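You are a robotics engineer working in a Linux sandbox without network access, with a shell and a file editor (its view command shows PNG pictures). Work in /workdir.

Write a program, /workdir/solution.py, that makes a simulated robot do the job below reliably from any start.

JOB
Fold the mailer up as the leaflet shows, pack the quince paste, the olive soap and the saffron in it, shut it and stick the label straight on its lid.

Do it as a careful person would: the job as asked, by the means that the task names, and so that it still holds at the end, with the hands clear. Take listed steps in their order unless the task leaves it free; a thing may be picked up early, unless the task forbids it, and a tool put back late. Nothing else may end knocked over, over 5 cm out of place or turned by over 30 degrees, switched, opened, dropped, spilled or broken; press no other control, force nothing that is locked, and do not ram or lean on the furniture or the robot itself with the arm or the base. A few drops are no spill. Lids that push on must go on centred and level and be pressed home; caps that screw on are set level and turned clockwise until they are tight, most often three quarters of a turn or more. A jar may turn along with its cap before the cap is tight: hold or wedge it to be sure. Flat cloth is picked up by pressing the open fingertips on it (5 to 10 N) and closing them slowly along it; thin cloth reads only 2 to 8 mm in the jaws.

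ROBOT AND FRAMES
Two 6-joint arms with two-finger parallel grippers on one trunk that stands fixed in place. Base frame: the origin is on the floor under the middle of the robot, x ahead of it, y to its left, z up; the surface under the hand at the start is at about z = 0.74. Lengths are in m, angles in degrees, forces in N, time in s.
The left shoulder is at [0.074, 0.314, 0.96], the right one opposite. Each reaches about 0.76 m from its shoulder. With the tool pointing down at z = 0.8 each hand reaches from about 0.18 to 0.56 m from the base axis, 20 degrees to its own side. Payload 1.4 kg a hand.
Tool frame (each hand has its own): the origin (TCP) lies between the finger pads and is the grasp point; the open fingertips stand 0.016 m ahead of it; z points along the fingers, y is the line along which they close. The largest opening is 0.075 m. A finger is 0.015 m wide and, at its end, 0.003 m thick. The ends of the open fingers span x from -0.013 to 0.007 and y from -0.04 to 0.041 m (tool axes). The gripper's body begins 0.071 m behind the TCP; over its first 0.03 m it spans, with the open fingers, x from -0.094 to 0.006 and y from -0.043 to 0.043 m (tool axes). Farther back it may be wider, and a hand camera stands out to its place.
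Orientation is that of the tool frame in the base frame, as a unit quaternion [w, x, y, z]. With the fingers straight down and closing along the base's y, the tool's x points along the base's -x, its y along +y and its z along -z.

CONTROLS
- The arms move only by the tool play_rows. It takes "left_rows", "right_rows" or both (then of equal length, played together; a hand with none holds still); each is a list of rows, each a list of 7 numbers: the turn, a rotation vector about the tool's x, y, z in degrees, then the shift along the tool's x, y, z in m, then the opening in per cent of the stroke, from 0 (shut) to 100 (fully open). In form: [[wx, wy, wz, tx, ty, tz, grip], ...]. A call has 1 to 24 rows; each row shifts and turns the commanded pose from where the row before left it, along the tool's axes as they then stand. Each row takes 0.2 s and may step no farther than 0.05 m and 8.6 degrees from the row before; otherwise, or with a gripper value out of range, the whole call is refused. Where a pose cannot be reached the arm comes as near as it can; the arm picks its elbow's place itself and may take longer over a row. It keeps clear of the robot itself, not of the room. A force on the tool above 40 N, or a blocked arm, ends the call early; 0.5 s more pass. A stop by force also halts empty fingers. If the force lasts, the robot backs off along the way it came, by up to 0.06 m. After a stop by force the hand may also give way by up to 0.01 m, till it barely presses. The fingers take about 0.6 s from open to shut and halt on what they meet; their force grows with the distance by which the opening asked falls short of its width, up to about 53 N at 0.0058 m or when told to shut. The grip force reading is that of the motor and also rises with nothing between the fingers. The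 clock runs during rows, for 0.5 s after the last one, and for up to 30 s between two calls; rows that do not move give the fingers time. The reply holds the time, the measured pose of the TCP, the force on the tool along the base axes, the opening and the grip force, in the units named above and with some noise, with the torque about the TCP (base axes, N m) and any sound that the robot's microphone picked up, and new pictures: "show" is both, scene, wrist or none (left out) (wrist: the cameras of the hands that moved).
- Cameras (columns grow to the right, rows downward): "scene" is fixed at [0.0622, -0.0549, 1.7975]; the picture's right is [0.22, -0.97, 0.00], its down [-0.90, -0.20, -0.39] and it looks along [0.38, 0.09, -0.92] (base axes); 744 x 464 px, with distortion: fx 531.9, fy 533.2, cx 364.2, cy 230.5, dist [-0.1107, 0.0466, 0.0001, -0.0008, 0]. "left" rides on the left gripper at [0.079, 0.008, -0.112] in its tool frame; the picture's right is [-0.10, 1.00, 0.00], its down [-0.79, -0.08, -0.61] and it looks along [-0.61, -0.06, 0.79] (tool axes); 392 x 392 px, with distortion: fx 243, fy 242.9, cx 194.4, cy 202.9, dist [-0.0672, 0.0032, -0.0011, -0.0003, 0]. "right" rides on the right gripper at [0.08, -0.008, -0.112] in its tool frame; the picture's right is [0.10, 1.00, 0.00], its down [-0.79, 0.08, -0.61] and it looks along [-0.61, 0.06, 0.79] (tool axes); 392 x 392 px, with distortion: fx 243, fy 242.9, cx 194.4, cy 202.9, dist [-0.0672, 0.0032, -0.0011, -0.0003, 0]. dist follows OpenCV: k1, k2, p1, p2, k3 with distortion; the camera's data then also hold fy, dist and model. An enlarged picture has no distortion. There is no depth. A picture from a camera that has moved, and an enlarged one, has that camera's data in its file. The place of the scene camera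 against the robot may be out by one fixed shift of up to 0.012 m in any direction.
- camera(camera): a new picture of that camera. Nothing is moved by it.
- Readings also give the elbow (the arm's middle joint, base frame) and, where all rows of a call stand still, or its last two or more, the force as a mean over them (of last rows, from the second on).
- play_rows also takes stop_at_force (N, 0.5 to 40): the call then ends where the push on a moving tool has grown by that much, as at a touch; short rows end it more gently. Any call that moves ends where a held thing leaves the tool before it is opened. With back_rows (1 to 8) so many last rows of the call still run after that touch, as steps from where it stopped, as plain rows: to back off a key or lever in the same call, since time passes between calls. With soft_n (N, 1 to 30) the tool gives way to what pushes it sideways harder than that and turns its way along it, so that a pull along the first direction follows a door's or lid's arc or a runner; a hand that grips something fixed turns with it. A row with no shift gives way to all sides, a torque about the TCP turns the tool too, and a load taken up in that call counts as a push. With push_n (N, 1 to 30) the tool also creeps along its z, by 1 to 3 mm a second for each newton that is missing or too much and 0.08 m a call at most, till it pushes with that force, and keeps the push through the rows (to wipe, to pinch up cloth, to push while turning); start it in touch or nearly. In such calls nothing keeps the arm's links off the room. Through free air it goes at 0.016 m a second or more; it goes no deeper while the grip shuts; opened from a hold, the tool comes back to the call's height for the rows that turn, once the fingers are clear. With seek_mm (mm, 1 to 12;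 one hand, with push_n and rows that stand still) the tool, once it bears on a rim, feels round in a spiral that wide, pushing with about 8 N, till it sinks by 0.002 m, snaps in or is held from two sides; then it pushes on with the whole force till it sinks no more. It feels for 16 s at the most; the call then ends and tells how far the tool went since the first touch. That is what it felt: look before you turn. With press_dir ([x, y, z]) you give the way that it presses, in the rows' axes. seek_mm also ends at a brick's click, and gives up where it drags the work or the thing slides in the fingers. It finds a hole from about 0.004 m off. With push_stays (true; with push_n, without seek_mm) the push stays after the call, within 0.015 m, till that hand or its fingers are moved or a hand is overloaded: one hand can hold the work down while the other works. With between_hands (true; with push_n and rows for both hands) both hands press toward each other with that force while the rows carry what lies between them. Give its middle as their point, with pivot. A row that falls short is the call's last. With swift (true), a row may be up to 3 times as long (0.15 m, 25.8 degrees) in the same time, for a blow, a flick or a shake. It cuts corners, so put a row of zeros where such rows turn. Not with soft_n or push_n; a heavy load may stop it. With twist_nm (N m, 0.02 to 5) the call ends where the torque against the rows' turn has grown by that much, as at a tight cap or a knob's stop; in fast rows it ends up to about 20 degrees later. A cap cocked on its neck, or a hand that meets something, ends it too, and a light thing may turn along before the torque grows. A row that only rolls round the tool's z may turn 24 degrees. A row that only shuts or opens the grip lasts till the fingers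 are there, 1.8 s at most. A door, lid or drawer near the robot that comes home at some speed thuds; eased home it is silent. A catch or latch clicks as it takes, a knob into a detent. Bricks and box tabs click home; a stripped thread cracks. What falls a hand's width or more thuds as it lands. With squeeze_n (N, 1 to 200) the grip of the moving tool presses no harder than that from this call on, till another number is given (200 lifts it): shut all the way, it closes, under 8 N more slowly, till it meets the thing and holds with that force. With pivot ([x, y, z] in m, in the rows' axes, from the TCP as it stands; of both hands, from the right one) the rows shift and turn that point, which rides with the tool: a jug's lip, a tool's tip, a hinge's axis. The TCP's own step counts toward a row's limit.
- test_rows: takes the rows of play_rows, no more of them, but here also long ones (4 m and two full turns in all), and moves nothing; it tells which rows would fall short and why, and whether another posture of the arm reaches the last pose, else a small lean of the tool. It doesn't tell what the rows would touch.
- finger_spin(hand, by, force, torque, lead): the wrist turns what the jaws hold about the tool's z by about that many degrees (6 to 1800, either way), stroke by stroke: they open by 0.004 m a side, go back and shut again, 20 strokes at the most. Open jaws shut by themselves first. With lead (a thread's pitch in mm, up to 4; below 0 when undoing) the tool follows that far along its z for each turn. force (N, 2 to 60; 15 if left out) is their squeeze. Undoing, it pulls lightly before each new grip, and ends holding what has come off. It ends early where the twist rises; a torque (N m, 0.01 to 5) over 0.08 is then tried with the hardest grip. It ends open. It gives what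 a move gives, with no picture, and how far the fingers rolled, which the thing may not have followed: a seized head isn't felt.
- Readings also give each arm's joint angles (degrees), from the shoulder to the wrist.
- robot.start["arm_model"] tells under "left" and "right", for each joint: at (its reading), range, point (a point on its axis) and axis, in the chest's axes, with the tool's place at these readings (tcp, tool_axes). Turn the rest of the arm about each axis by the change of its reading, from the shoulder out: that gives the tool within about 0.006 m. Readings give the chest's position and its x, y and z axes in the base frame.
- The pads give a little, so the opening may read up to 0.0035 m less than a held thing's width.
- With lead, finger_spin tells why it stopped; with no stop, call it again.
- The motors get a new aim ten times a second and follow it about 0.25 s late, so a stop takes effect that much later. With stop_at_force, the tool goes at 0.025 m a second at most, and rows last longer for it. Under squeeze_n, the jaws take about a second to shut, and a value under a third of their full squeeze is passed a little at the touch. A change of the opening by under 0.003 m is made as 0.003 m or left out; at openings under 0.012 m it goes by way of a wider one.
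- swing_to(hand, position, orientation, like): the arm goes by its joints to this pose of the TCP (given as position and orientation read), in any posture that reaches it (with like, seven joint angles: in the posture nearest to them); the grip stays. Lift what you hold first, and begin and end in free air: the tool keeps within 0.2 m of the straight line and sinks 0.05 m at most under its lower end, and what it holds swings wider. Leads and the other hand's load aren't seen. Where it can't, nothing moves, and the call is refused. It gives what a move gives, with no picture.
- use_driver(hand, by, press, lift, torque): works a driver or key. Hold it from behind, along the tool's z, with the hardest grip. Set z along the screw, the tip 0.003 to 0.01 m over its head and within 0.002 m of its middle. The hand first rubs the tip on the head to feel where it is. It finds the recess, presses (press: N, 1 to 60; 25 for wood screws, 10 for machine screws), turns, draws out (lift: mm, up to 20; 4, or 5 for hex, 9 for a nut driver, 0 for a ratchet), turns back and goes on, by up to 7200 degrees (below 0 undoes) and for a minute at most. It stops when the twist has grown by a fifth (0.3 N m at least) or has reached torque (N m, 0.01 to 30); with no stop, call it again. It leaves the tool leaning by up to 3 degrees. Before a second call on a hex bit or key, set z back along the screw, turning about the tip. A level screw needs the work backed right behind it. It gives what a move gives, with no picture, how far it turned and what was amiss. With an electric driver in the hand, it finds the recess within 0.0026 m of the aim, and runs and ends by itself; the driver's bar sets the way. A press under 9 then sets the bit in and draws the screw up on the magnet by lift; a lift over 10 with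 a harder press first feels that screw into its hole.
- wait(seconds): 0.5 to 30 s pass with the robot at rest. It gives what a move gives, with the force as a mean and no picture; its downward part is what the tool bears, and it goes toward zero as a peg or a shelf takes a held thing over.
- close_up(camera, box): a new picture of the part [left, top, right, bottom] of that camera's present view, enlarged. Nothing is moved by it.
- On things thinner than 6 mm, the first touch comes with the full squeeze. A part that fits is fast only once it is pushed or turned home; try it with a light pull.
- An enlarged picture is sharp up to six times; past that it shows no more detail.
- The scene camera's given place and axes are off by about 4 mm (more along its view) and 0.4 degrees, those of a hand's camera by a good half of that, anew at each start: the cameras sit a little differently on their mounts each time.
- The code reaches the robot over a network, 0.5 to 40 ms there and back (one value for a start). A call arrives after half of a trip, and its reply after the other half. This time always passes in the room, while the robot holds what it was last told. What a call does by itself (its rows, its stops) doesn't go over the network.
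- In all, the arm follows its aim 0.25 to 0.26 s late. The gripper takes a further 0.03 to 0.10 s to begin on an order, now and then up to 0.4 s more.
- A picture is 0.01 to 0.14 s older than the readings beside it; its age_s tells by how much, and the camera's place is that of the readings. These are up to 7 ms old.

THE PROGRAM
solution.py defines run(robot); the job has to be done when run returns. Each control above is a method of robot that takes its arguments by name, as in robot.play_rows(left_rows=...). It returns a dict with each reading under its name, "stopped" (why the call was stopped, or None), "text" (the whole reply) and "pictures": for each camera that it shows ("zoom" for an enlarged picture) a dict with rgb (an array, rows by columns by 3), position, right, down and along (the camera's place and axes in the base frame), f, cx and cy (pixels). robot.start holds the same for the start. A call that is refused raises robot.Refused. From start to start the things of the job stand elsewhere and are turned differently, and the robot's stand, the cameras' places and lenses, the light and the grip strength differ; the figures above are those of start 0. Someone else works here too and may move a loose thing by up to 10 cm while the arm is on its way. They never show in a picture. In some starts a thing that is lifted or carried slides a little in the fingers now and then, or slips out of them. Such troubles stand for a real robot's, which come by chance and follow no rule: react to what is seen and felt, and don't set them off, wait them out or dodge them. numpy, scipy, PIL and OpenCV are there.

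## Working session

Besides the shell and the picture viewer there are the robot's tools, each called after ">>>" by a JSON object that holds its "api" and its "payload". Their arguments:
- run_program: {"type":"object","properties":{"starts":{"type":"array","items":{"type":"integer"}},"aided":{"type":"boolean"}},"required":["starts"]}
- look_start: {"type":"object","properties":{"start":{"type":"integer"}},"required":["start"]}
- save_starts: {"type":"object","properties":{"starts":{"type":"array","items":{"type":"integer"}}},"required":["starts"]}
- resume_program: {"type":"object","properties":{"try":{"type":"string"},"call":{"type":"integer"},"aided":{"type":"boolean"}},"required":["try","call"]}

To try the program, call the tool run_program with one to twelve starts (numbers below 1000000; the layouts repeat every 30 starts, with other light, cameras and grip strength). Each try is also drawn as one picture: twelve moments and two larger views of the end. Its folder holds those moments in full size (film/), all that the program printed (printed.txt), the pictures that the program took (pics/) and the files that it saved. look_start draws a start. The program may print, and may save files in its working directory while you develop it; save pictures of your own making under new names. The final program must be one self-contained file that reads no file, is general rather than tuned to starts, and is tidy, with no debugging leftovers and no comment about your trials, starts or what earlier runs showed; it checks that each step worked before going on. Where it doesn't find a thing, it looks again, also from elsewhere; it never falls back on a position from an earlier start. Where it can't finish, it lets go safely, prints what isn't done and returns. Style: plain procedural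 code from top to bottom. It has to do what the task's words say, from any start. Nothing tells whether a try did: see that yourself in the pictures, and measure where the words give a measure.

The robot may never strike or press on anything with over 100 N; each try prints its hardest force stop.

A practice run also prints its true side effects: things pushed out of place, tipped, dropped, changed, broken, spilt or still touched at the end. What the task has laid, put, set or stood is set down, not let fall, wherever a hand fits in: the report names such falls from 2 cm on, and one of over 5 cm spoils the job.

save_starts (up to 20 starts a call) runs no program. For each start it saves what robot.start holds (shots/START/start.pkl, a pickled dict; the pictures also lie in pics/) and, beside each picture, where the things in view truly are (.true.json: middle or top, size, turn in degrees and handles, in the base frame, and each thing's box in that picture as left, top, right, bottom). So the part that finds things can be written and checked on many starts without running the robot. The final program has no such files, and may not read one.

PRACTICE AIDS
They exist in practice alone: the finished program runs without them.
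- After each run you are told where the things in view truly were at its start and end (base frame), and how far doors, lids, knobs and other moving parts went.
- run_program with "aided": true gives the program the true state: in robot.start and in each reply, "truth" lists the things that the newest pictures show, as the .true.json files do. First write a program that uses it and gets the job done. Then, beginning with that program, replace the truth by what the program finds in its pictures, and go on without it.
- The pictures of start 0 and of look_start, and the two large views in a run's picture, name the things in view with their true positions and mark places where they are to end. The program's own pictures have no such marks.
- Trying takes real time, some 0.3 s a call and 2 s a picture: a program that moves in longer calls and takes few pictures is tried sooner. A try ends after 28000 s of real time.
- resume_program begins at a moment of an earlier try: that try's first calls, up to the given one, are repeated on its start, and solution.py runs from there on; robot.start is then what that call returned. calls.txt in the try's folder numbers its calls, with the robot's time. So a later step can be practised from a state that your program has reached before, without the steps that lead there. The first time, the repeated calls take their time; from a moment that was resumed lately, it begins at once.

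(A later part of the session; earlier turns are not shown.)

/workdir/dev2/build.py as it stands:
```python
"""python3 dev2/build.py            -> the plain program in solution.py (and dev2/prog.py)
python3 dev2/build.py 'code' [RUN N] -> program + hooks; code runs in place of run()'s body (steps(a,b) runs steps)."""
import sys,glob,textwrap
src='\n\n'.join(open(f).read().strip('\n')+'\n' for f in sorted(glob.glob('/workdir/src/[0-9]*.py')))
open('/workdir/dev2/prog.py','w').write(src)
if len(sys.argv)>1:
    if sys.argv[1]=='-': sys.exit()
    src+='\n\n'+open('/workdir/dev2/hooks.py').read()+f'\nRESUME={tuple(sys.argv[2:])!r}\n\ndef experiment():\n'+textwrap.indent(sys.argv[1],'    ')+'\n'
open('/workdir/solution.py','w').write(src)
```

```bash
cd /workdir; python3 dev2/build.py 'steps(0,13,cheat=False)'; cp -r src src_116; tail -5 solution.py
```

```text
RESUME=()

def experiment():
    steps(0,13,cheat=False)
```

>>> {"api": "run_program", "payload": {"starts": [234,96,230,15,64,240,241,242,243,244,245,247], "aided": true}}

```text
start 234: the program ran to its end; ended at 1644 s after 1540 calls; force stops 0; side effects: none; picture: runs/116_start234/film.png
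truly, at the start (base frame, m): mailer middle [0.418, 0.113, 0.741], turned -126.0 degrees; quince paste middle [0.33, 0.292, 0.749], turned -84.0 degrees; mailer inside top [0.421, 0.111, 0.743], turned -126.0 degrees; olive soap middle [0.476, 0.401, 0.749], turned 9.0 degrees; saffron middle [0.333, -0.279, 0.748], turned 58.0 degrees; label middle [0.508, -0.248, 0.815], turned -110.0 degrees; mailer right inner wall middle [0.303, -0.047, 0.741], turned to 0.0 degrees (shut 90.0, open 0.0); mailer front wall middle [0.348, 0.164, 0.741], turned to 0.0 degrees (shut 90.0, open 0.0); mailer right wall top middle [0.324, -0.018, 0.741], turned to 0.0 degrees (shut 90.0, open 0.0); mailer left front ear middle [0.415, 0.256, 0.741], turned to -0.0 degrees (shut 90.0, open 0.0); mailer right outer wall middle [0.345, 0.011, 0.741], turned to -0.0 degrees (shut 90.0, open 0.0); mailer right front ear middle [0.283, 0.071, 0.741], turned to -0.0 degrees (shut 90.0, open 0.0); mailer left outer wall middle [0.492, 0.216, 0.741], turned to -0.0 degrees (shut 90.0, open 0.0); mailer left wall top middle [0.512, 0.245, 0.741], turned to 0.0 degrees (shut 90.0, open 0.0); mailer right back ear middle [0.421, -0.029, 0.741], turned to 0.0 degrees (shut 90.0, open 0.0); mailer left inner wall middle [0.533, 0.274, 0.741], turned to 0.0 degrees (shut 90.0, open 0.0)
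truly, at the end (base frame, m): mailer middle [0.4, 0.107, 0.741], turned -83.0 degrees; label middle [0.395, 0.088, 0.806], turned -81.0 degrees; mailer left wall top middle [0.389, 0.197, 0.807], turned to 80.6 degrees (shut 90.0, open 0.0); mailer left front ear middle [0.358, 0.193, 0.773], turned to 89.5 degrees (shut 90.0, open 0.0); mailer left outer wall middle [0.388, 0.2, 0.774], turned to 89.6 degrees (shut 90.0, open 0.0); mailer left inner wall middle [0.389, 0.193, 0.776], turned to 98.7 degrees (shut 90.0, open 0.0); mailer left lid wing middle [0.392, 0.185, 0.781], turned to 99.4 degrees (shut 90.0, open 0.0)
truly, parts that move: mailer right inner wall turns from 90 (shut) to 0 (open) degrees: 0 at the start, 0 to 99.1 on the way, 98.6 at the end; mailer front wall turns from 90 (shut) to 0 (open) degrees: 0 at the start, 0 to 159.4 on the way, 89.3 at the end; mailer right wall top turns from 90 (shut) to 0 (open) degrees: 0 at the start, 0 to 97.1 on the way, 80.7 at the end; mailer left front ear turns from 90 (shut) to 0 (open) degrees: -0 at the start, -72 to 144.6 on the way, 89.5 at the end; mailer right outer wall turns from 90 (shut) to 0 (open) degrees: -0 at the start, -0 to 90.4 on the way, 89.6 at the end; mailer right front ear turns from 90 (shut) to 0 (open) degrees: -0 at the start, -72 to 139.3 on the way, 89.5 at the end; mailer left outer wall turns from 90 (shut) to 0 (open) degrees: -0 at the start, -0 to 90.4 on the way, 89.6 at the end; mailer left wall top turns from 90 (shut) to 0 (open) degrees: 0 at the start, 0 to 98.3 on the way, 80.6 at the end

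start 96: the program ran to its end; ended at 1353 s after 1222 calls; force stops 0; side effects: none; picture: runs/116_start96/film.png
truly, at the start (base frame, m): mailer middle [0.375, 0.099, 0.741], turned -94.0 degrees; quince paste middle [0.375, 0.475, 0.749], turned 48.0 degrees; mailer inside top [0.379, 0.099, 0.743], turned -94.0 degrees; olive soap middle [0.537, 0.481, 0.749], turned 96.0 degrees; saffron middle [0.35, -0.19, 0.748], turned 175.0 degrees; label middle [0.565, -0.252, 0.815], turned -50.0 degrees; mailer left inner wall middle [0.389, 0.296, 0.741], turned to 0.0 degrees (shut 90.0, open 0.0); mailer right front ear middle [0.282, -0.008, 0.741], turned to -0.0 degrees (shut 90.0, open 0.0); mailer left wall top middle [0.386, 0.261, 0.741], turned to 0.0 degrees (shut 90.0, open 0.0); mailer right wall top middle [0.363, -0.062, 0.741], turned to 0.0 degrees (shut 90.0, open 0.0); mailer right inner wall middle [0.36, -0.098, 0.741], turned to 0.0 degrees (shut 90.0, open 0.0); mailer right outer wall middle [0.366, -0.027, 0.741], turned to -0.0 degrees (shut 90.0, open 0.0); mailer left outer wall middle [0.384, 0.225, 0.741], turned to -0.0 degrees (shut 90.0, open 0.0); mailer left front ear middle [0.298, 0.219, 0.741], turned to -0.0 degrees (shut 90.0, open 0.0); mailer left back ear middle [0.468, 0.206, 0.741], turned to 0.0 degrees (shut 90.0, open 0.0); mailer front wall middle [0.289, 0.105, 0.741], turned to 0.0 degrees (shut 90.0, open 0.0)
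truly, at the end (base frame, m): mailer middle [0.413, 0.087, 0.741], turned -89.0 degrees; label middle [0.407, 0.069, 0.806], turned -89.0 degrees; mailer left wall top middle [0.411, 0.177, 0.807], turned to 80.9 degrees (shut 90.0, open 0.0); mailer left front ear middle [0.381, 0.177, 0.773], turned to 89.5 degrees (shut 90.0, open 0.0); mailer left outer wall middle [0.411, 0.181, 0.774], turned to 89.6 degrees (shut 90.0, open 0.0); mailer left inner wall middle [0.411, 0.174, 0.776], turned to 98.4 degrees (shut 90.0, open 0.0); mailer left lid wing middle [0.413, 0.165, 0.781], turned to 99.3 degrees (shut 90.0, open 0.0)
truly, parts that move: mailer left inner wall turns from 90 (shut) to 0 (open) degrees: 0 at the start, 0 to 109.4 on the way, 98.4 at the end; mailer right front ear turns from 90 (shut) to 0 (open) degrees: -0 at the start, -31.6 to 144.9 on the way, 89.5 at the end; mailer left wall top turns from 90 (shut) to 0 (open) degrees: 0 at the start, 0 to 98.8 on the way, 80.9 at the end; mailer right wall top turns from 90 (shut) to 0 (open) degrees: 0 at the start, 0 to 99 on the way, 80.6 at the end; mailer right inner wall turns from 90 (shut) to 0 (open) degrees: 0 at the start, 0 to 99 on the way, 98.7 at the end; mailer right outer wall turns from 90 (shut) to 0 (open) degrees: -0 at the start, -0 to 90.4 on the way, 89.6 at the end; mailer left outer wall turns from 90 (shut) to 0 (open) degrees: -0 at the start, -0 to 90.4 on the way, 89.6 at the end; mailer left front ear turns from 90 (shut) to 0 (open) degrees: -0 at the start, -31.6 to 144 on the way, 89.5 at the end

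start 230: the program ran to its end; ended at 1319 s after 1195 calls; force stops 0; side effects: none; picture: runs/116_start230/film.png
truly, at the start (base frame, m): mailer middle [0.425, 0.083, 0.741], turned -74.0 degrees; quince paste middle [0.514, 0.508, 0.749], turned 19.0 degrees; mailer inside top [0.429, 0.085, 0.743], turned -74.0 degrees; olive soap middle [0.65, 0.37, 0.749], turned 179.0 degrees; saffron middle [0.448, -0.226, 0.748], turned 137.0 degrees; label middle [0.552, -0.162, 0.815], turned -125.0 degrees; mailer left inner wall middle [0.37, 0.273, 0.741], turned to 0.0 degrees (shut 90.0, open 0.0); mailer left wall top middle [0.38, 0.239, 0.741], turned to 0.0 degrees (shut 90.0, open 0.0); mailer left outer wall middle [0.39, 0.204, 0.741], turned to -0.0 degrees (shut 90.0, open 0.0); mailer left front ear middle [0.312, 0.169, 0.741], turned to -0.0 degrees (shut 90.0, open 0.0); mailer left back ear middle [0.475, 0.216, 0.741], turned to 0.0 degrees (shut 90.0, open 0.0); mailer right front ear middle [0.375, -0.05, 0.741], turned to -0.0 degrees (shut 90.0, open 0.0); mailer front wall middle [0.342, 0.059, 0.741], turned to -0.0 degrees (shut 90.0, open 0.0); mailer left lid wing middle [0.56, 0.233, 0.741], turned to 0.0 degrees (shut 90.0, open 0.0); mailer back wall middle [0.508, 0.108, 0.741], turned to -0.0 degrees (shut 90.0, open 0.0); mailer right outer wall middle [0.46, -0.038, 0.741], turned to -0.0 degrees (shut 90.0, open 0.0)
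truly, at the end (base frame, m): mailer middle [0.403, 0.11, 0.741], turned -89.0 degrees; label middle [0.4, 0.099, 0.806], turned -88.0 degrees; mailer left wall top middle [0.401, 0.2, 0.807], turned to 80.6 degrees (shut 90.0, open 0.0); mailer left front ear middle [0.371, 0.2, 0.773], turned to 89.5 degrees (shut 90.0, open 0.0); mailer left outer wall middle [0.401, 0.204, 0.774], turned to 89.6 degrees (shut 90.0, open 0.0); mailer left inner wall middle [0.401, 0.196, 0.776], turned to 98.7 degrees (shut 90.0, open 0.0); mailer left lid wing middle [0.403, 0.188, 0.781], turned to 99.5 degrees (shut 90.0, open 0.0)
truly, parts that move: mailer left inner wall turns from 90 (shut) to 0 (open) degrees: 0 at the start, 0 to 105.8 on the way, 98.7 at the end; mailer left wall top turns from 90 (shut) to 0 (open) degrees: 0 at the start, 0 to 99 on the way, 80.6 at the end; mailer left outer wall turns from 90 (shut) to 0 (open) degrees: -0 at the start, -0.6 to 90.4 on the way, 89.6 at the end; mailer left front ear turns from 90 (shut) to 0 (open) degrees: -0 at the start, -35.3 to 144.2 on the way, 89.5 at the end; mailer left back ear turns from 90 (shut) to 0 (open) degrees: 0 at the start, -75 to 163.6 on the way, 89.5 at the end; mailer right front ear turns from 90 (shut) to 0 (open) degrees: -0 at the start, -35.3 to 140.9 on the way, 89.5 at the end; mailer front wall turns from 90 (shut) to 0 (open) degrees: -0 at the start, -0 to 149.1 on the way, 89.3 at the end; mailer left lid wing turns from 90 (shut) to 0 (open) degrees: 0 at the start, -0.2 to 172 on the way, 99.5 at the end

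start 15: the program ran to its end; ended at 1464 s after 1363 calls; force stops 1, the hardest at 40 N; side effects: none; picture: runs/116_start15/film.png
truly, at the start (base frame, m): mailer middle [0.408, -0.028, 0.741], turned -9.0 degrees; quince paste middle [0.325, 0.422, 0.749], turned 145.0 degrees; mailer inside top [0.409, -0.024, 0.743], turned -9.0 degrees; olive soap middle [0.264, 0.285, 0.749], turned -21.0 degrees; saffron middle [0.272, -0.2, 0.748], turned -16.0 degrees; label middle [0.398, -0.232, 0.815], turned -119.0 degrees; mailer left lid wing middle [0.331, 0.158, 0.741], turned to 0.0 degrees (shut 90.0, open 0.0); mailer tuck flap middle [0.448, 0.222, 0.741], turned to -0.0 degrees (shut 90.0, open 0.0); mailer lid middle [0.435, 0.141, 0.741], turned to -0.0 degrees (shut 90.0, open 0.0); mailer left back ear middle [0.309, 0.074, 0.741], turned to 0.0 degrees (shut 90.0, open 0.0); mailer back wall middle [0.422, 0.058, 0.741], turned to -0.0 degrees (shut 90.0, open 0.0); mailer left front ear middle [0.282, -0.094, 0.741], turned to -0.0 degrees (shut 90.0, open 0.0); mailer left outer wall middle [0.284, -0.008, 0.741], turned to -0.0 degrees (shut 90.0, open 0.0); mailer left wall top middle [0.248, -0.002, 0.741], turned to 0.0 degrees (shut 90.0, open 0.0); mailer right lid wing middle [0.54, 0.125, 0.741], turned to 0.0 degrees (shut 90.0, open 0.0); mailer left inner wall middle [0.214, 0.003, 0.741], turned to 0.0 degrees (shut 90.0, open 0.0)
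truly, at the end (base frame, m): label middle [0.408, 0.094, 0.806], turned -88.0 degrees; label feeder middle [0.434, -0.251, 0.777], turned -119.0 degrees; mailer left wall top middle [0.407, 0.198, 0.807], turned to 81.2 degrees (shut 90.0, open 0.0); mailer left outer wall middle [0.407, 0.202, 0.774], turned to 89.6 degrees (shut 90.0, open 0.0); mailer left inner wall middle [0.407, 0.195, 0.776], turned to 98.1 degrees (shut 90.0, open 0.0); mailer left lid wing middle [0.409, 0.186, 0.781], turned to 99.1 degrees (shut 90.0, open 0.0)
truly, parts that move: mailer left lid wing turns from 90 (shut) to 0 (open) degrees: 0 at the start, 0 to 172 on the way, 99.1 at the end; mailer tuck flap turns from 90 (shut) to 0 (open) degrees: -0 at the start, -0 to 115.2 on the way, 88.1 at the end; mailer lid turns from 90 (shut) to 0 (open) degrees: -0 at the start, -28.3 to 91.5 on the way, 91.5 at the end; mailer left back ear turns from 90 (shut) to 0 (open) degrees: 0 at the start, -68.8 to 156.1 on the way, 89.5 at the end; mailer back wall turns from 90 (shut) to 0 (open) degrees: -0 at the start, -0.1 to 158.3 on the way, 91 at the end; mailer left front ear turns from 90 (shut) to 0 (open) degrees: -0 at the start, -69.2 to 143.5 on the way, 89.5 at the end; mailer left outer wall turns from 90 (shut) to 0 (open) degrees: -0 at the start, -0 to 90.4 on the way, 89.6 at the end; mailer left wall top turns from 90 (shut) to 0 (open) degrees: 0 at the start, 0 to 99.2 on the way, 81.2 at the end

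start 64: the program ran to its end; ended at 1443 s after 1331 calls; force stops 0; side effects: none; picture: runs/116_start64/film.png
truly, at the start (base frame, m): mailer middle [0.353, 0.155, 0.741], turned -87.0 degrees; quince paste middle [0.457, 0.592, 0.749], turned 134.0 degrees; mailer inside top [0.357, 0.155, 0.743], turned -87.0 degrees; olive soap middle [0.686, 0.49, 0.749], turned -177.0 degrees; saffron middle [0.422, -0.214, 0.748], turned -7.0 degrees; label middle [0.507, -0.228, 0.815], turned -84.0 degrees; mailer right front ear middle [0.275, 0.036, 0.741], turned to -0.0 degrees (shut 90.0, open 0.0); mailer right wall top middle [0.362, -0.007, 0.741], turned to 0.0 degrees (shut 90.0, open 0.0); mailer right inner wall middle [0.365, -0.042, 0.741], turned to 0.0 degrees (shut 90.0, open 0.0); mailer right outer wall middle [0.36, 0.029, 0.741], turned to -0.0 degrees (shut 90.0, open 0.0); mailer front wall middle [0.267, 0.15, 0.741], turned to -0.0 degrees (shut 90.0, open 0.0); mailer right back ear middle [0.445, 0.047, 0.741], turned to 0.0 degrees (shut 90.0, open 0.0); mailer left front ear middle [0.261, 0.264, 0.741], turned to -0.0 degrees (shut 90.0, open 0.0); mailer left outer wall middle [0.345, 0.281, 0.741], turned to -0.0 degrees (shut 90.0, open 0.0); mailer left wall top middle [0.343, 0.317, 0.741], turned to 0.0 degrees (shut 90.0, open 0.0); mailer left inner wall middle [0.341, 0.352, 0.741], turned to 0.0 degrees (shut 90.0, open 0.0)
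truly, at the end (base frame, m): mailer middle [0.404, 0.09, 0.741], turned -89.0 degrees; label middle [0.4, 0.067, 0.806], turned -88.0 degrees; mailer left wall top middle [0.402, 0.18, 0.807], turned to 80.7 degrees (shut 90.0, open 0.0); mailer left front ear middle [0.371, 0.179, 0.773], turned to 89.5 degrees (shut 90.0, open 0.0); mailer left outer wall middle [0.402, 0.184, 0.774], turned to 89.6 degrees (shut 90.0, open 0.0); mailer left inner wall middle [0.402, 0.176, 0.776], turned to 98.6 degrees (shut 90.0, open 0.0); mailer left lid wing middle [0.404, 0.168, 0.781], turned to 99.3 degrees (shut 90.0, open 0.0)
truly, parts that move: mailer right front ear turns from 90 (shut) to 0 (open) degrees: -0 at the start, -29.9 to 142.4 on the way, 89.5 at the end; mailer right wall top turns from 90 (shut) to 0 (open) degrees: 0 at the start, 0 to 99.5 on the way, 82 at the end; mailer right inner wall turns from 90 (shut) to 0 (open) degrees: 0 at the start, 0 to 105.5 on the way, 97.3 at the end; mailer right outer wall turns from 90 (shut) to 0 (open) degrees: -0 at the start, -0 to 90.4 on the way, 89.6 at the end; mailer front wall turns from 90 (shut) to 0 (open) degrees: -0 at the start, -0 to 147.7 on the way, 89.3 at the end; mailer right back ear turns from 90 (shut) to 0 (open) degrees: 0 at the start, -71.3 to 149.1 on the way, 89.5 at the end; mailer left front ear turns from 90 (shut) to 0 (open) degrees: -0 at the start, -29.9 to 145.1 on the way, 89.5 at the end; mailer left outer wall turns from 90 (shut) to 0 (open) degrees: -0 at the start, -0 to 90.4 on the way, 89.6 at the end

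start 240: the program ran to its end; ended at 1432 s after 1350 calls; force stops 0; side effects: none; picture: runs/116_start240/film.png
truly, at the start (base frame, m): mailer middle [0.369, 0.075, 0.741], turned -60.0 degrees; quince paste middle [0.47, 0.502, 0.749], turned 112.0 degrees; mailer inside top [0.372, 0.077, 0.743], turned -60.0 degrees; olive soap middle [0.623, 0.391, 0.749], turned -141.0 degrees; saffron middle [0.456, -0.208, 0.748], turned 3.0 degrees; label middle [0.535, -0.246, 0.815], turned -104.0 degrees; mailer left outer wall middle [0.306, 0.184, 0.741], turned to -0.0 degrees (shut 90.0, open 0.0); mailer left back ear middle [0.386, 0.216, 0.741], turned to 0.0 degrees (shut 90.0, open 0.0); mailer left wall top middle [0.288, 0.215, 0.741], turned to 0.0 degrees (shut 90.0, open 0.0); mailer left inner wall middle [0.271, 0.246, 0.741], turned to 0.0 degrees (shut 90.0, open 0.0); mailer left front ear middle [0.238, 0.131, 0.741], turned to -0.0 degrees (shut 90.0, open 0.0); mailer left lid wing middle [0.465, 0.252, 0.741], turned to 0.0 degrees (shut 90.0, open 0.0); mailer back wall middle [0.444, 0.118, 0.741], turned to -0.0 degrees (shut 90.0, open 0.0); mailer front wall middle [0.294, 0.032, 0.741], turned to 0.0 degrees (shut 90.0, open 0.0); mailer lid middle [0.518, 0.16, 0.741], turned to -0.0 degrees (shut 90.0, open 0.0); mailer right back ear middle [0.499, 0.018, 0.741], turned to 0.0 degrees (shut 90.0, open 0.0)
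truly, at the end (base frame, m): mailer middle [0.4, 0.099, 0.741], turned -88.0 degrees; label middle [0.402, 0.092, 0.806], turned -87.0 degrees; mailer left wall top middle [0.398, 0.189, 0.807], turned to 80.4 degrees (shut 90.0, open 0.0); mailer left front ear middle [0.367, 0.188, 0.773], turned to 89.5 degrees (shut 90.0, open 0.0); mailer left outer wall middle [0.398, 0.192, 0.774], turned to 89.6 degrees (shut 90.0, open 0.0); mailer left inner wall middle [0.398, 0.185, 0.776], turned to 98.9 degrees (shut 90.0, open 0.0); mailer left lid wing middle [0.4, 0.177, 0.781], turned to 99.2 degrees (shut 90.0, open 0.0)
truly, parts that move: mailer left outer wall turns from 90 (shut) to 0 (open) degrees: -0 at the start, -0 to 90.4 on the way, 89.6 at the end; mailer left back ear turns from 90 (shut) to 0 (open) degrees: 0 at the start, -68.2 to 152 on the way, 89.5 at the end; mailer left wall top turns from 90 (shut) to 0 (open) degrees: 0 at the start, 0 to 99.2 on the way, 80.4 at the end; mailer left inner wall turns from 90 (shut) to 0 (open) degrees: 0 at the start, 0 to 107.2 on the way, 98.9 at the end; mailer left front ear turns from 90 (shut) to 0 (open) degrees: -0 at the start, -70.6 to 142.8 on the way, 89.5 at the end; mailer left lid wing turns from 90 (shut) to 0 (open) degrees: 0 at the start, -0.3 to 172 on the way, 99.2 at the end; mailer back wall turns from 90 (shut) to 0 (open) degrees: -0 at the start, -0 to 158.1 on the way, 91 at the end; mailer front wall turns from 90 (shut) to 0 (open) degrees: 0 at the start, 0 to 158.9 on the way, 89.4 at the end

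start 241: the program ran to its end; ended at 1074 s after 1064 calls; force stops 0; side effects: none; picture: runs/116_start241/film.png
truly, at the start (base frame, m): mailer middle [0.395, 0.126, 0.741], turned -77.0 degrees; quince paste middle [0.307, 0.435, 0.749], turned 76.0 degrees; mailer inside top [0.399, 0.127, 0.743], turned -77.0 degrees; olive soap middle [0.461, 0.445, 0.749], turned 165.0 degrees; saffron middle [0.417, -0.29, 0.748], turned 39.0 degrees; label middle [0.525, -0.192, 0.815], turned -91.0 degrees; mailer left front ear middle [0.286, 0.217, 0.741], turned to -0.0 degrees (shut 90.0, open 0.0); mailer left wall top middle [0.358, 0.284, 0.741], turned to 0.0 degrees (shut 90.0, open 0.0); mailer left inner wall middle [0.349, 0.318, 0.741], turned to 0.0 degrees (shut 90.0, open 0.0); mailer left outer wall middle [0.366, 0.249, 0.741], turned to -0.0 degrees (shut 90.0, open 0.0); mailer right front ear middle [0.339, -0.004, 0.741], turned to -0.0 degrees (shut 90.0, open 0.0); mailer left back ear middle [0.451, 0.257, 0.741], turned to 0.0 degrees (shut 90.0, open 0.0); mailer front wall middle [0.311, 0.106, 0.741], turned to 0.0 degrees (shut 90.0, open 0.0); mailer right wall top middle [0.433, -0.031, 0.741], turned to 0.0 degrees (shut 90.0, open 0.0); mailer right outer wall middle [0.424, 0.004, 0.741], turned to -0.0 degrees (shut 90.0, open 0.0); mailer right inner wall middle [0.441, -0.066, 0.741], turned to 0.0 degrees (shut 90.0, open 0.0)
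truly, at the end (base frame, m): mailer middle [0.398, 0.112, 0.741], turned -89.0 degrees; label middle [0.398, 0.09, 0.806], turned -89.0 degrees; mailer left wall top middle [0.395, 0.202, 0.807], turned to 80.6 degrees (shut 90.0, open 0.0); mailer left front ear middle [0.365, 0.201, 0.773], turned to 89.5 degrees (shut 90.0, open 0.0); mailer left outer wall middle [0.395, 0.205, 0.774], turned to 89.6 degrees (shut 90.0, open 0.0); mailer left inner wall middle [0.395, 0.198, 0.776], turned to 98.7 degrees (shut 90.0, open 0.0); mailer left lid wing middle [0.397, 0.19, 0.781], turned to 99.2 degrees (shut 90.0, open 0.0)
truly, parts that move: mailer left front ear turns from 90 (shut) to 0 (open) degrees: -0 at the start, -69.5 to 145.6 on the way, 89.5 at the end; mailer left wall top turns from 90 (shut) to 0 (open) degrees: 0 at the start, 0 to 99.1 on the way, 80.6 at the end; mailer left inner wall turns from 90 (shut) to 0 (open) degrees: 0 at the start, 0 to 107.8 on the way, 98.7 at the end; mailer left outer wall turns from 90 (shut) to 0 (open) degrees: -0 at the start, -0 to 90.4 on the way, 89.6 at the end; mailer right front ear turns from 90 (shut) to 0 (open) degrees: -0 at the start, -69.5 to 139.8 on the way, 89.5 at the end; mailer left back ear turns from 90 (shut) to 0 (open) degrees: 0 at the start, -69.9 to 155.3 on the way, 89.5 at the end; mailer front wall turns from 90 (shut) to 0 (open) degrees: 0 at the start, 0 to 158.6 on the way, 89.4 at the end; mailer right wall top turns from 90 (shut) to 0 (open) degrees: 0 at the start, 0 to 90.6 on the way, 80.5 at the end

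start 242: the program ran to its end; ended at 1134 s after 1127 calls; force stops 0; side effects: none; picture: runs/116_start242/film.png
truly, at the start (base frame, m): mailer middle [0.399, 0.12, 0.741], turned -80.0 degrees; quince paste middle [0.583, 0.336, 0.749], turned 77.0 degrees; mailer inside top [0.403, 0.12, 0.743], turned -80.0 degrees; olive soap middle [0.395, 0.443, 0.749], turned 170.0 degrees; saffron middle [0.289, -0.078, 0.748], turned 166.0 degrees; label middle [0.568, -0.28, 0.815], turned -63.0 degrees; mailer left front ear middle [0.295, 0.216, 0.741], turned to -0.0 degrees (shut 90.0, open 0.0); mailer left outer wall middle [0.376, 0.244, 0.741], turned to -0.0 degrees (shut 90.0, open 0.0); mailer left wall top middle [0.37, 0.279, 0.741], turned to 0.0 degrees (shut 90.0, open 0.0); mailer left inner wall middle [0.364, 0.313, 0.741], turned to 0.0 degrees (shut 90.0, open 0.0); mailer front wall middle [0.314, 0.104, 0.741], turned to 0.0 degrees (shut 90.0, open 0.0); mailer left back ear middle [0.462, 0.247, 0.741], turned to 0.0 degrees (shut 90.0, open 0.0); mailer right front ear middle [0.336, -0.008, 0.741], turned to -0.0 degrees (shut 90.0, open 0.0); mailer back wall middle [0.484, 0.135, 0.741], turned to -0.0 degrees (shut 90.0, open 0.0); mailer right wall top middle [0.428, -0.04, 0.741], turned to 0.0 degrees (shut 90.0, open 0.0); mailer right outer wall middle [0.422, -0.004, 0.741], turned to -0.0 degrees (shut 90.0, open 0.0)
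truly, at the end (base frame, m): mailer middle [0.418, 0.094, 0.741], turned -89.0 degrees; label middle [0.417, 0.075, 0.806], turned -88.0 degrees; mailer left wall top middle [0.416, 0.184, 0.807], turned to 80.8 degrees (shut 90.0, open 0.0); mailer left front ear middle [0.385, 0.183, 0.773], turned to 89.5 degrees (shut 90.0, open 0.0); mailer left outer wall middle [0.416, 0.187, 0.774], turned to 89.6 degrees (shut 90.0, open 0.0); mailer left inner wall middle [0.416, 0.18, 0.776], turned to 98.5 degrees (shut 90.0, open 0.0); mailer left lid wing middle [0.417, 0.172, 0.781], turned to 99.4 degrees (shut 90.0, open 0.0)
truly, parts that move: mailer left front ear turns from 90 (shut) to 0 (open) degrees: -0 at the start, -28.3 to 142.2 on the way, 89.5 at the end; mailer left outer wall turns from 90 (shut) to 0 (open) degrees: -0 at the start, -0 to 90.4 on the way, 89.6 at the end; mailer left wall top turns from 90 (shut) to 0 (open) degrees: 0 at the start, 0 to 99.2 on the way, 80.8 at the end; mailer left inner wall turns from 90 (shut) to 0 (open) degrees: 0 at the start, 0 to 106.7 on the way, 98.5 at the end; mailer front wall turns from 90 (shut) to 0 (open) degrees: 0 at the start, 0 to 147.4 on the way, 89.3 at the end; mailer left back ear turns from 90 (shut) to 0 (open) degrees: 0 at the start, -67.8 to 170.6 on the way, 89.5 at the end; mailer right front ear turns from 90 (shut) to 0 (open) degrees: -0 at the start, -28.3 to 141.6 on the way, 89.5 at the end; mailer back wall turns from 90 (shut) to 0 (open) degrees: -0 at the start, -0 to 158.1 on the way, 91 at the end

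start 243: the program ran to its end; ended at 1561 s after 1619 calls; force stops 0; side effects: none; picture: runs/116_start243/film.png
truly, at the start (base frame, m): mailer middle [0.426, 0.11, 0.741], turned -88.0 degrees; quince paste middle [0.649, 0.284, 0.749], turned 179.0 degrees; mailer inside top [0.43, 0.11, 0.743], turned -88.0 degrees; olive soap middle [0.444, 0.503, 0.749], turned 53.0 degrees; saffron middle [0.397, -0.258, 0.748], turned 33.0 degrees; label middle [0.534, -0.229, 0.815], turned -91.0 degrees; mailer right front ear middle [0.345, -0.007, 0.741], turned to -0.0 degrees (shut 90.0, open 0.0); mailer left front ear middle [0.337, 0.22, 0.741], turned to -0.0 degrees (shut 90.0, open 0.0); mailer front wall middle [0.34, 0.106, 0.741], turned to -0.0 degrees (shut 90.0, open 0.0); mailer right wall top middle [0.432, -0.052, 0.741], turned to 0.0 degrees (shut 90.0, open 0.0); mailer right outer wall middle [0.431, -0.016, 0.741], turned to -0.0 degrees (shut 90.0, open 0.0); mailer right inner wall middle [0.434, -0.087, 0.741], turned to 0.0 degrees (shut 90.0, open 0.0); mailer left outer wall middle [0.421, 0.236, 0.741], turned to -0.0 degrees (shut 90.0, open 0.0); mailer left wall top middle [0.42, 0.271, 0.741], turned to 0.0 degrees (shut 90.0, open 0.0); mailer left inner wall middle [0.418, 0.307, 0.741], turned to 0.0 degrees (shut 90.0, open 0.0); mailer right back ear middle [0.515, -0.001, 0.741], turned to 0.0 degrees (shut 90.0, open 0.0)
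truly, at the end (base frame, m): mailer middle [0.411, 0.118, 0.741], turned -110.0 degrees; quince paste middle [0.35, 0.492, 0.749], turned -115.0 degrees; mailer inside top [0.414, 0.117, 0.743], turned -110.0 degrees; olive soap middle [0.426, 0.142, 0.752], turned -20.0 degrees; saffron middle [0.397, -0.258, 0.748], turned 33.0 degrees; label middle [0.534, -0.229, 0.815], turned -91.0 degrees; mailer left wall top middle [0.441, 0.203, 0.807], turned to 81.6 degrees (shut 90.0, open 0.0); mailer left outer wall middle [0.443, 0.206, 0.774], turned to 89.6 degrees (shut 90.0, open 0.0); mailer left inner wall middle [0.44, 0.199, 0.776], turned to 97.7 degrees (shut 90.0, open 0.0); mailer left lid wing middle [0.509, 0.195, 0.858], turned to -1.4 degrees (shut 90.0, open 0.0); mailer front wall middle [0.36, 0.137, 0.774], turned to 90.2 degrees (shut 90.0, open 0.0)
truly, parts that move: mailer right front ear turns from 90 (shut) to 0 (open) degrees: -0 at the start, -69.6 to 141.3 on the way, 89.5 at the end; mailer left front ear turns from 90 (shut) to 0 (open) degrees: -0 at the start, -69.6 to 144.2 on the way, 89.5 at the end; mailer front wall turns from 90 (shut) to 0 (open) degrees: -0 at the start, -0 to 158.6 on the way, 90.2 at the end; mailer right wall top turns from 90 (shut) to 0 (open) degrees: 0 at the start, 0 to 98.8 on the way, 80.8 at the end; mailer right outer wall turns from 90 (shut) to 0 (open) degrees: -0 at the start, -0 to 90.4 on the way, 89.6 at the end; mailer right inner wall turns from 90 (shut) to 0 (open) degrees: 0 at the start, 0 to 110.3 on the way, 98.5 at the end; mailer left outer wall turns from 90 (shut) to 0 (open) degrees: -0 at the start, -0.1 to 90.4 on the way, 89.6 at the end; mailer left wall top turns from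 90 (shut) to 0 (open) degrees: 0 at the start, 0 to 99 on the way, 81.6 at the end

start 244: the program ran to its end; ended at 939 s after 866 calls; force stops 0; side effects: none; picture: runs/116_start244/film.png
truly, at the start (base frame, m): mailer middle [0.353, 0.155, 0.741], turned -87.0 degrees; quince paste middle [0.457, 0.592, 0.749], turned 134.0 degrees; mailer inside top [0.357, 0.155, 0.743], turned -87.0 degrees; olive soap middle [0.686, 0.49, 0.749], turned -177.0 degrees; saffron middle [0.422, -0.214, 0.748], turned -7.0 degrees; label middle [0.507, -0.228, 0.815], turned -84.0 degrees; mailer left inner wall middle [0.341, 0.352, 0.741], turned to 0.0 degrees (shut 90.0, open 0.0); mailer left wall top middle [0.343, 0.317, 0.741], turned to 0.0 degrees (shut 90.0, open 0.0); mailer right front ear middle [0.275, 0.036, 0.741], turned to -0.0 degrees (shut 90.0, open 0.0); mailer left outer wall middle [0.345, 0.281, 0.741], turned to -0.0 degrees (shut 90.0, open 0.0); mailer right wall top middle [0.362, -0.007, 0.741], turned to 0.0 degrees (shut 90.0, open 0.0); mailer right inner wall middle [0.365, -0.042, 0.741], turned to 0.0 degrees (shut 90.0, open 0.0); mailer right outer wall middle [0.36, 0.029, 0.741], turned to -0.0 degrees (shut 90.0, open 0.0); mailer left back ear middle [0.431, 0.274, 0.741], turned to 0.0 degrees (shut 90.0, open 0.0); mailer left front ear middle [0.261, 0.264, 0.741], turned to -0.0 degrees (shut 90.0, open 0.0); mailer front wall middle [0.267, 0.15, 0.741], turned to -0.0 degrees (shut 90.0, open 0.0)
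truly, at the end (base frame, m): mailer middle [0.413, 0.159, 0.741], turned -97.0 degrees; quince paste middle [0.457, 0.592, 0.749], turned 134.0 degrees; mailer inside top [0.417, 0.158, 0.743], turned -97.0 degrees; olive soap middle [0.686, 0.49, 0.749], turned -177.0 degrees; saffron middle [0.422, -0.214, 0.748], turned -7.0 degrees; label middle [0.507, -0.228, 0.815], turned -84.0 degrees; mailer left front ear middle [0.366, 0.279, 0.772], turned to -11.5 degrees (shut 90.0, open 0.0); mailer left inner wall middle [0.438, 0.354, 0.744], turned to 1.1 degrees (shut 90.0, open 0.0); mailer left wall top middle [0.434, 0.319, 0.742], turned to 1.0 degrees (shut 90.0, open 0.0); mailer left lid wing middle [0.492, 0.255, 0.858], turned to 0.0 degrees (shut 90.0, open 0.0); mailer left outer wall middle [0.429, 0.284, 0.742], turned to 0.5 degrees (shut 90.0, open 0.0); mailer front wall middle [0.356, 0.166, 0.774], turned to 84.4 degrees (shut 90.0, open 0.0); mailer left back ear middle [0.493, 0.26, 0.773], turned to -30.6 degrees (shut 90.0, open 0.0); mailer tuck flap middle [0.489, 0.149, 0.938], turned to 14.0 degrees (shut 90.0, open 0.0); mailer lid middle [0.478, 0.15, 0.858], turned to -12.2 degrees (shut 90.0, open 0.0)
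truly, parts that move: mailer left inner wall turns from 90 (shut) to 0 (open) degrees: 0 at the start, 0 to 1.6 on the way, 1.1 at the end; mailer left wall top turns from 90 (shut) to 0 (open) degrees: 0 at the start, 0 to 2.4 on the way, 1 at the end; mailer right front ear turns from 90 (shut) to 0 (open) degrees: -0 at the start, -27.9 to 140.8 on the way, 82 at the end; mailer left outer wall turns from 90 (shut) to 0 (open) degrees: -0 at the start, -0 to 9.1 on the way, 0.5 at the end; mailer right wall top turns from 90 (shut) to 0 (open) degrees: 0 at the start, -14.2 to 61.8 on the way, 31.8 at the end; mailer right inner wall turns from 90 (shut) to 0 (open) degrees: 0 at the start, 0 to 142.1 on the way, 85.3 at the end; mailer right outer wall turns from 90 (shut) to 0 (open) degrees: -0 at the start, -0 to 90.5 on the way, 51.4 at the end; mailer left back ear turns from 90 (shut) to 0 (open) degrees: 0 at the start, -69.1 to 0.1 on the way, -30.6 at the end

start 245: the program ran to its end; ended at 1169 s after 1130 calls; force stops 0; side effects: none; picture: runs/116_start245/film.png
truly, at the start (base frame, m): mailer middle [0.45, 0.131, 0.741], turned -75.0 degrees; quince paste middle [0.45, 0.397, 0.749], turned -35.0 degrees; mailer inside top [0.454, 0.132, 0.743], turned -75.0 degrees; olive soap middle [0.307, 0.335, 0.749], turned 73.0 degrees; saffron middle [0.47, -0.226, 0.748], turned 127.0 degrees; label middle [0.622, -0.203, 0.815], turned -125.0 degrees; mailer left front ear middle [0.339, 0.219, 0.741], turned to -0.0 degrees (shut 90.0, open 0.0); mailer left outer wall middle [0.418, 0.252, 0.741], turned to -0.0 degrees (shut 90.0, open 0.0); mailer left wall top middle [0.409, 0.287, 0.741], turned to 0.0 degrees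 (shut 90.0, open 0.0); mailer left inner wall middle [0.4, 0.321, 0.741], turned to 0.0 degrees (shut 90.0, open 0.0); mailer front wall middle [0.367, 0.108, 0.741], turned to 0.0 degrees (shut 90.0, open 0.0); mailer left back ear middle [0.503, 0.262, 0.741], turned to 0.0 degrees (shut 90.0, open 0.0); mailer back wall middle [0.534, 0.153, 0.741], turned to -0.0 degrees (shut 90.0, open 0.0); mailer right front ear middle [0.398, -0.001, 0.741], turned to -0.0 degrees (shut 90.0, open 0.0); mailer left lid wing middle [0.589, 0.277, 0.741], turned to 0.0 degrees (shut 90.0, open 0.0); mailer right outer wall middle [0.483, 0.009, 0.741], turned to -0.0 degrees (shut 90.0, open 0.0)
truly, at the end (base frame, m): mailer middle [0.423, 0.111, 0.741], turned -90.0 degrees; label middle [0.423, 0.091, 0.806], turned -90.0 degrees; mailer left wall top middle [0.424, 0.201, 0.807], turned to 80.0 degrees (shut 90.0, open 0.0); mailer left front ear middle [0.393, 0.201, 0.773], turned to 89.5 degrees (shut 90.0, open 0.0); mailer left outer wall middle [0.424, 0.204, 0.774], turned to 89.7 degrees (shut 90.0, open 0.0); mailer left inner wall middle [0.424, 0.197, 0.776], turned to 99.3 degrees (shut 90.0, open 0.0); mailer left lid wing middle [0.425, 0.189, 0.781], turned to 99.5 degrees (shut 90.0, open 0.0)
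truly, parts that move: mailer left front ear turns from 90 (shut) to 0 (open) degrees: -0 at the start, -71.4 to 145.2 on the way, 89.5 at the end; mailer left outer wall turns from 90 (shut) to 0 (open) degrees: -0 at the start, -0 to 90.4 on the way, 89.7 at the end; mailer left wall top turns from 90 (shut) to 0 (open) degrees: 0 at the start, 0 to 99.2 on the way, 80 at the end; mailer left inner wall turns from 90 (shut) to 0 (open) degrees: 0 at the start, 0 to 110.3 on the way, 99.3 at the end; mailer front wall turns from 90 (shut) to 0 (open) degrees: 0 at the start, 0 to 159.2 on the way, 89.3 at the end; mailer left back ear turns from 90 (shut) to 0 (open) degrees: 0 at the start, -70.9 to 161.9 on the way, 89.5 at the end; mailer back wall turns from 90 (shut) to 0 (open) degrees: -0 at the start, -0 to 158.9 on the way, 91 at the end; mailer right front ear turns from 90 (shut) to 0 (open) degrees: -0 at the start, -71.4 to 141.8 on the way, 89.5 at the end

start 247: the program ran to its end; ended at 1131 s after 1099 calls; force stops 0; side effects: none; picture: runs/116_start247/film.png
truly, at the start (base frame, m): mailer middle [0.353, 0.085, 0.741], turned -142.0 degrees; quince paste middle [0.298, 0.398, 0.749], turned 37.0 degrees; mailer inside top [0.355, 0.082, 0.743], turned -142.0 degrees; olive soap middle [0.278, 0.495, 0.749], turned 162.0 degrees; saffron middle [0.318, -0.183, 0.748], turned 162.0 degrees; label middle [0.498, -0.23, 0.815], turned -95.0 degrees; mailer left front ear middle [0.391, 0.222, 0.741], turned to -0.0 degrees (shut 90.0, open 0.0); mailer right outer wall middle [0.253, 0.008, 0.741], turned to -0.0 degrees (shut 90.0, open 0.0); mailer front wall middle [0.3, 0.154, 0.741], turned to 0.0 degrees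 (shut 90.0, open 0.0); mailer right wall top middle [0.225, -0.013, 0.741], turned to 0.0 degrees (shut 90.0, open 0.0); mailer right back ear middle [0.314, -0.052, 0.741], turned to 0.0 degrees (shut 90.0, open 0.0); mailer right inner wall middle [0.197, -0.035, 0.741], turned to 0.0 degrees (shut 90.0, open 0.0); mailer right front ear middle [0.211, 0.083, 0.741], turned to -0.0 degrees (shut 90.0, open 0.0); mailer left outer wall middle [0.453, 0.162, 0.741], turned to -0.0 degrees (shut 90.0, open 0.0); mailer right lid wing middle [0.373, -0.115, 0.741], turned to 0.0 degrees (shut 90.0, open 0.0); mailer back wall middle [0.406, 0.016, 0.741], turned to -0.0 degrees (shut 90.0, open 0.0)
truly, at the end (base frame, m): mailer middle [0.413, 0.101, 0.741], turned -88.0 degrees; label middle [0.412, 0.082, 0.806], turned -88.0 degrees; mailer left wall top middle [0.409, 0.192, 0.807], turned to 80.3 degrees (shut 90.0, open 0.0); mailer left outer wall middle [0.409, 0.195, 0.774], turned to 89.7 degrees (shut 90.0, open 0.0); mailer left inner wall middle [0.41, 0.188, 0.776], turned to 99.0 degrees (shut 90.0, open 0.0); mailer left lid wing middle [0.411, 0.18, 0.781], turned to 99.5 degrees (shut 90.0, open 0.0); label feeder middle [0.538, -0.233, 0.777], turned -95.0 degrees
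truly, parts that move: mailer left front ear turns from 90 (shut) to 0 (open) degrees: -0 at the start, -70 to 144.2 on the way, 89.5 at the end; mailer right outer wall turns from 90 (shut) to 0 (open) degrees: -0 at the start, -1 to 90.4 on the way, 89.7 at the end; mailer front wall turns from 90 (shut) to 0 (open) degrees: 0 at the start, 0 to 158.7 on the way, 89.3 at the end; mailer right wall top turns from 90 (shut) to 0 (open) degrees: 0 at the start, 0 to 91 on the way, 80.3 at the end; mailer right back ear turns from 90 (shut) to 0 (open) degrees: 0 at the start, -71 to 136.8 on the way, 89.5 at the end; mailer right inner wall turns from 90 (shut) to 0 (open) degrees: 0 at the start, 0 to 109.6 on the way, 99 at the end; mailer right front ear turns from 90 (shut) to 0 (open) degrees: -0 at the start, -70 to 141.7 on the way, 89.5 at the end; mailer left outer wall turns from 90 (shut) to 0 (open) degrees: -0 at the start, -0 to 90.4 on the way, 89.7 at the end
```

```bash
cd /workdir; grep -E "FAIL|TROUBLE|PRINT|!!|Error" runs/116_start*/log.txt | grep -v click | cut -c10-230; cat /tmp/g
```

```text
start15/log.txt:  !! 337 break_crease:1523 stopped in row 2 (left hand): the force on the tool passed its limit at 40 N (the readings are from after the stop); the commanded pose is now the measured one  
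start15/log.txt:.break_crease(front,-0.045,0.0643) @325-337 TROUBLE stopped in row 2 (left hand): the force on the tool passed its limit at 40 N (the readings are from after the stop); the commanded pose is now the measur
start15/log.txt:FAIL stopped in row 2 (left hand): the force on the tool passed its limit at 40 N (the readings are from after the stop); the commanded pose is now the measured one ['lift_flaps:1542', 'fold:1534', '<lambd
start15/log.txt:PRINT Trouble: stopped in row 2 (left hand): the force on the tool passed its limit at 40 N (the readings are from after the stop); the commanded pose is no
start234/log.txt:FAIL the right back ear doesn't stay folded ['fold_right_side:1849', 'fold_side:1837', 'fold_ears:1745', 'fold:1537'] @621
start234/log.txt:PRINT Trouble: the right back ear doesn't stay folded.
start234/log.txt:FAIL the right wing doesn't stay folded ['fold_wings:1930', 'fold:1537'] @1316
start234/log.txt:PRINT Trouble: the right wing doesn't stay folded.
start243/log.txt:.pack(quince paste,(0.026, 0.026, 0.006)) @753-1005 TROUBLE the quince paste could not be packed M(398,112,-110.2) t0 mine[0.4,-1.5,-0.1] ba89 fr90 LBE90 LFE90 LI98 LO90 LT82 li-12 RBE90 RFE90 RI98 RO90 R
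start243/log.txt:FAIL the quince paste could not be packed ['pack_cartons:1871', 'pack:1389'] @1005
start243/log.txt:PRINT Trouble: the quince paste could not be packed.
start243/log.txt:.pack(quince paste,(0.026, 0.026, 0.006)) @1050-1302 TROUBLE the quince paste could not be packed M(400,115,-109.2) t0 mine[0.7,-0.6,-0.1] ba90 fr90 LBE90 LFE90 LI98 LO90 LT82 li-12 RBE90 RFE90 RI98 RO90 
start243/log.txt:FAIL the quince paste could not be packed ['pack_cartons:1871', 'pack:1389'] @1302
start243/log.txt:PRINT Trouble: the quince paste could not be packed.
start243/log.txt:.pack(quince paste,(0.026, 0.026, 0.006)) @1347-1599 TROUBLE the quince paste could not be packed M(401,116,-110.2) t0 mine[0.5,-1.5,-0.1] ba90 fr90 LBE90 LFE90 LI98 LO90 LT82 li-12 RBE90 RFE90 RI98 RO90 
start243/log.txt:FAIL the quince paste could not be packed ['pack_cartons:1871', 'pack:1389'] @1599
start243/log.txt:PRINT Trouble: the quince paste could not be packed.
start243/log.txt:TROUBLE gave up []
start244/log.txt:TROUBLE gave up []
start245/log.txt:.roll_side(left) @588-592 TROUBLE the mailer doesn't tip M(414,103,-85.8) t16 mine[-6.6,-0.4,-0.4] ba89 fr90 LBE92 LFE82 li-11 RBE90 RFE90 RI99 RO90 RT81 tu12
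start245/log.txt:FAIL the mailer doesn't tip ['fold_left_side:1853', 'fold_side:1840', 'roll_side:1793'] @592
start245/log.txt:PRINT Trouble: the mailer doesn't tip.
start245/log.txt:  !! 1009 bend_tuck:1947 stopped in row 24 (right hand): the arm was blocked; the commanded pose is now the measured one  
start64/log.txt:.raise_back() @312-322 TROUBLE the tuck flap is not between the fingers M(412,105,-7.1) t0 mine[-1.9,0.4,-0.8] fr25 tu28
start64/log.txt:FAIL the tuck flap is not between the fingers ['fold_back_wall:1616', 'raise_back:1575', 'pinch_tuck:1565'] @322
start64/log.txt:PRINT Trouble: the tuck flap is not between the fingers.
#!/bin/bash
# /tmp/g run a b [sed-expr] : compact calls
awk -v a=$2 -v b=$3 '($1>=a && $1<=b)|| ($2>=a && $2<=b && $1=="!!")' /workdir/runs/$1/calls_log.txt | grep -v " pause:" | sed -E "s/ mine\S+//; s/ [0-9]+s ([a-z_]+):/ \1:/; ${4:-s/zzz//}" | cut -c1-${5:-190}
```

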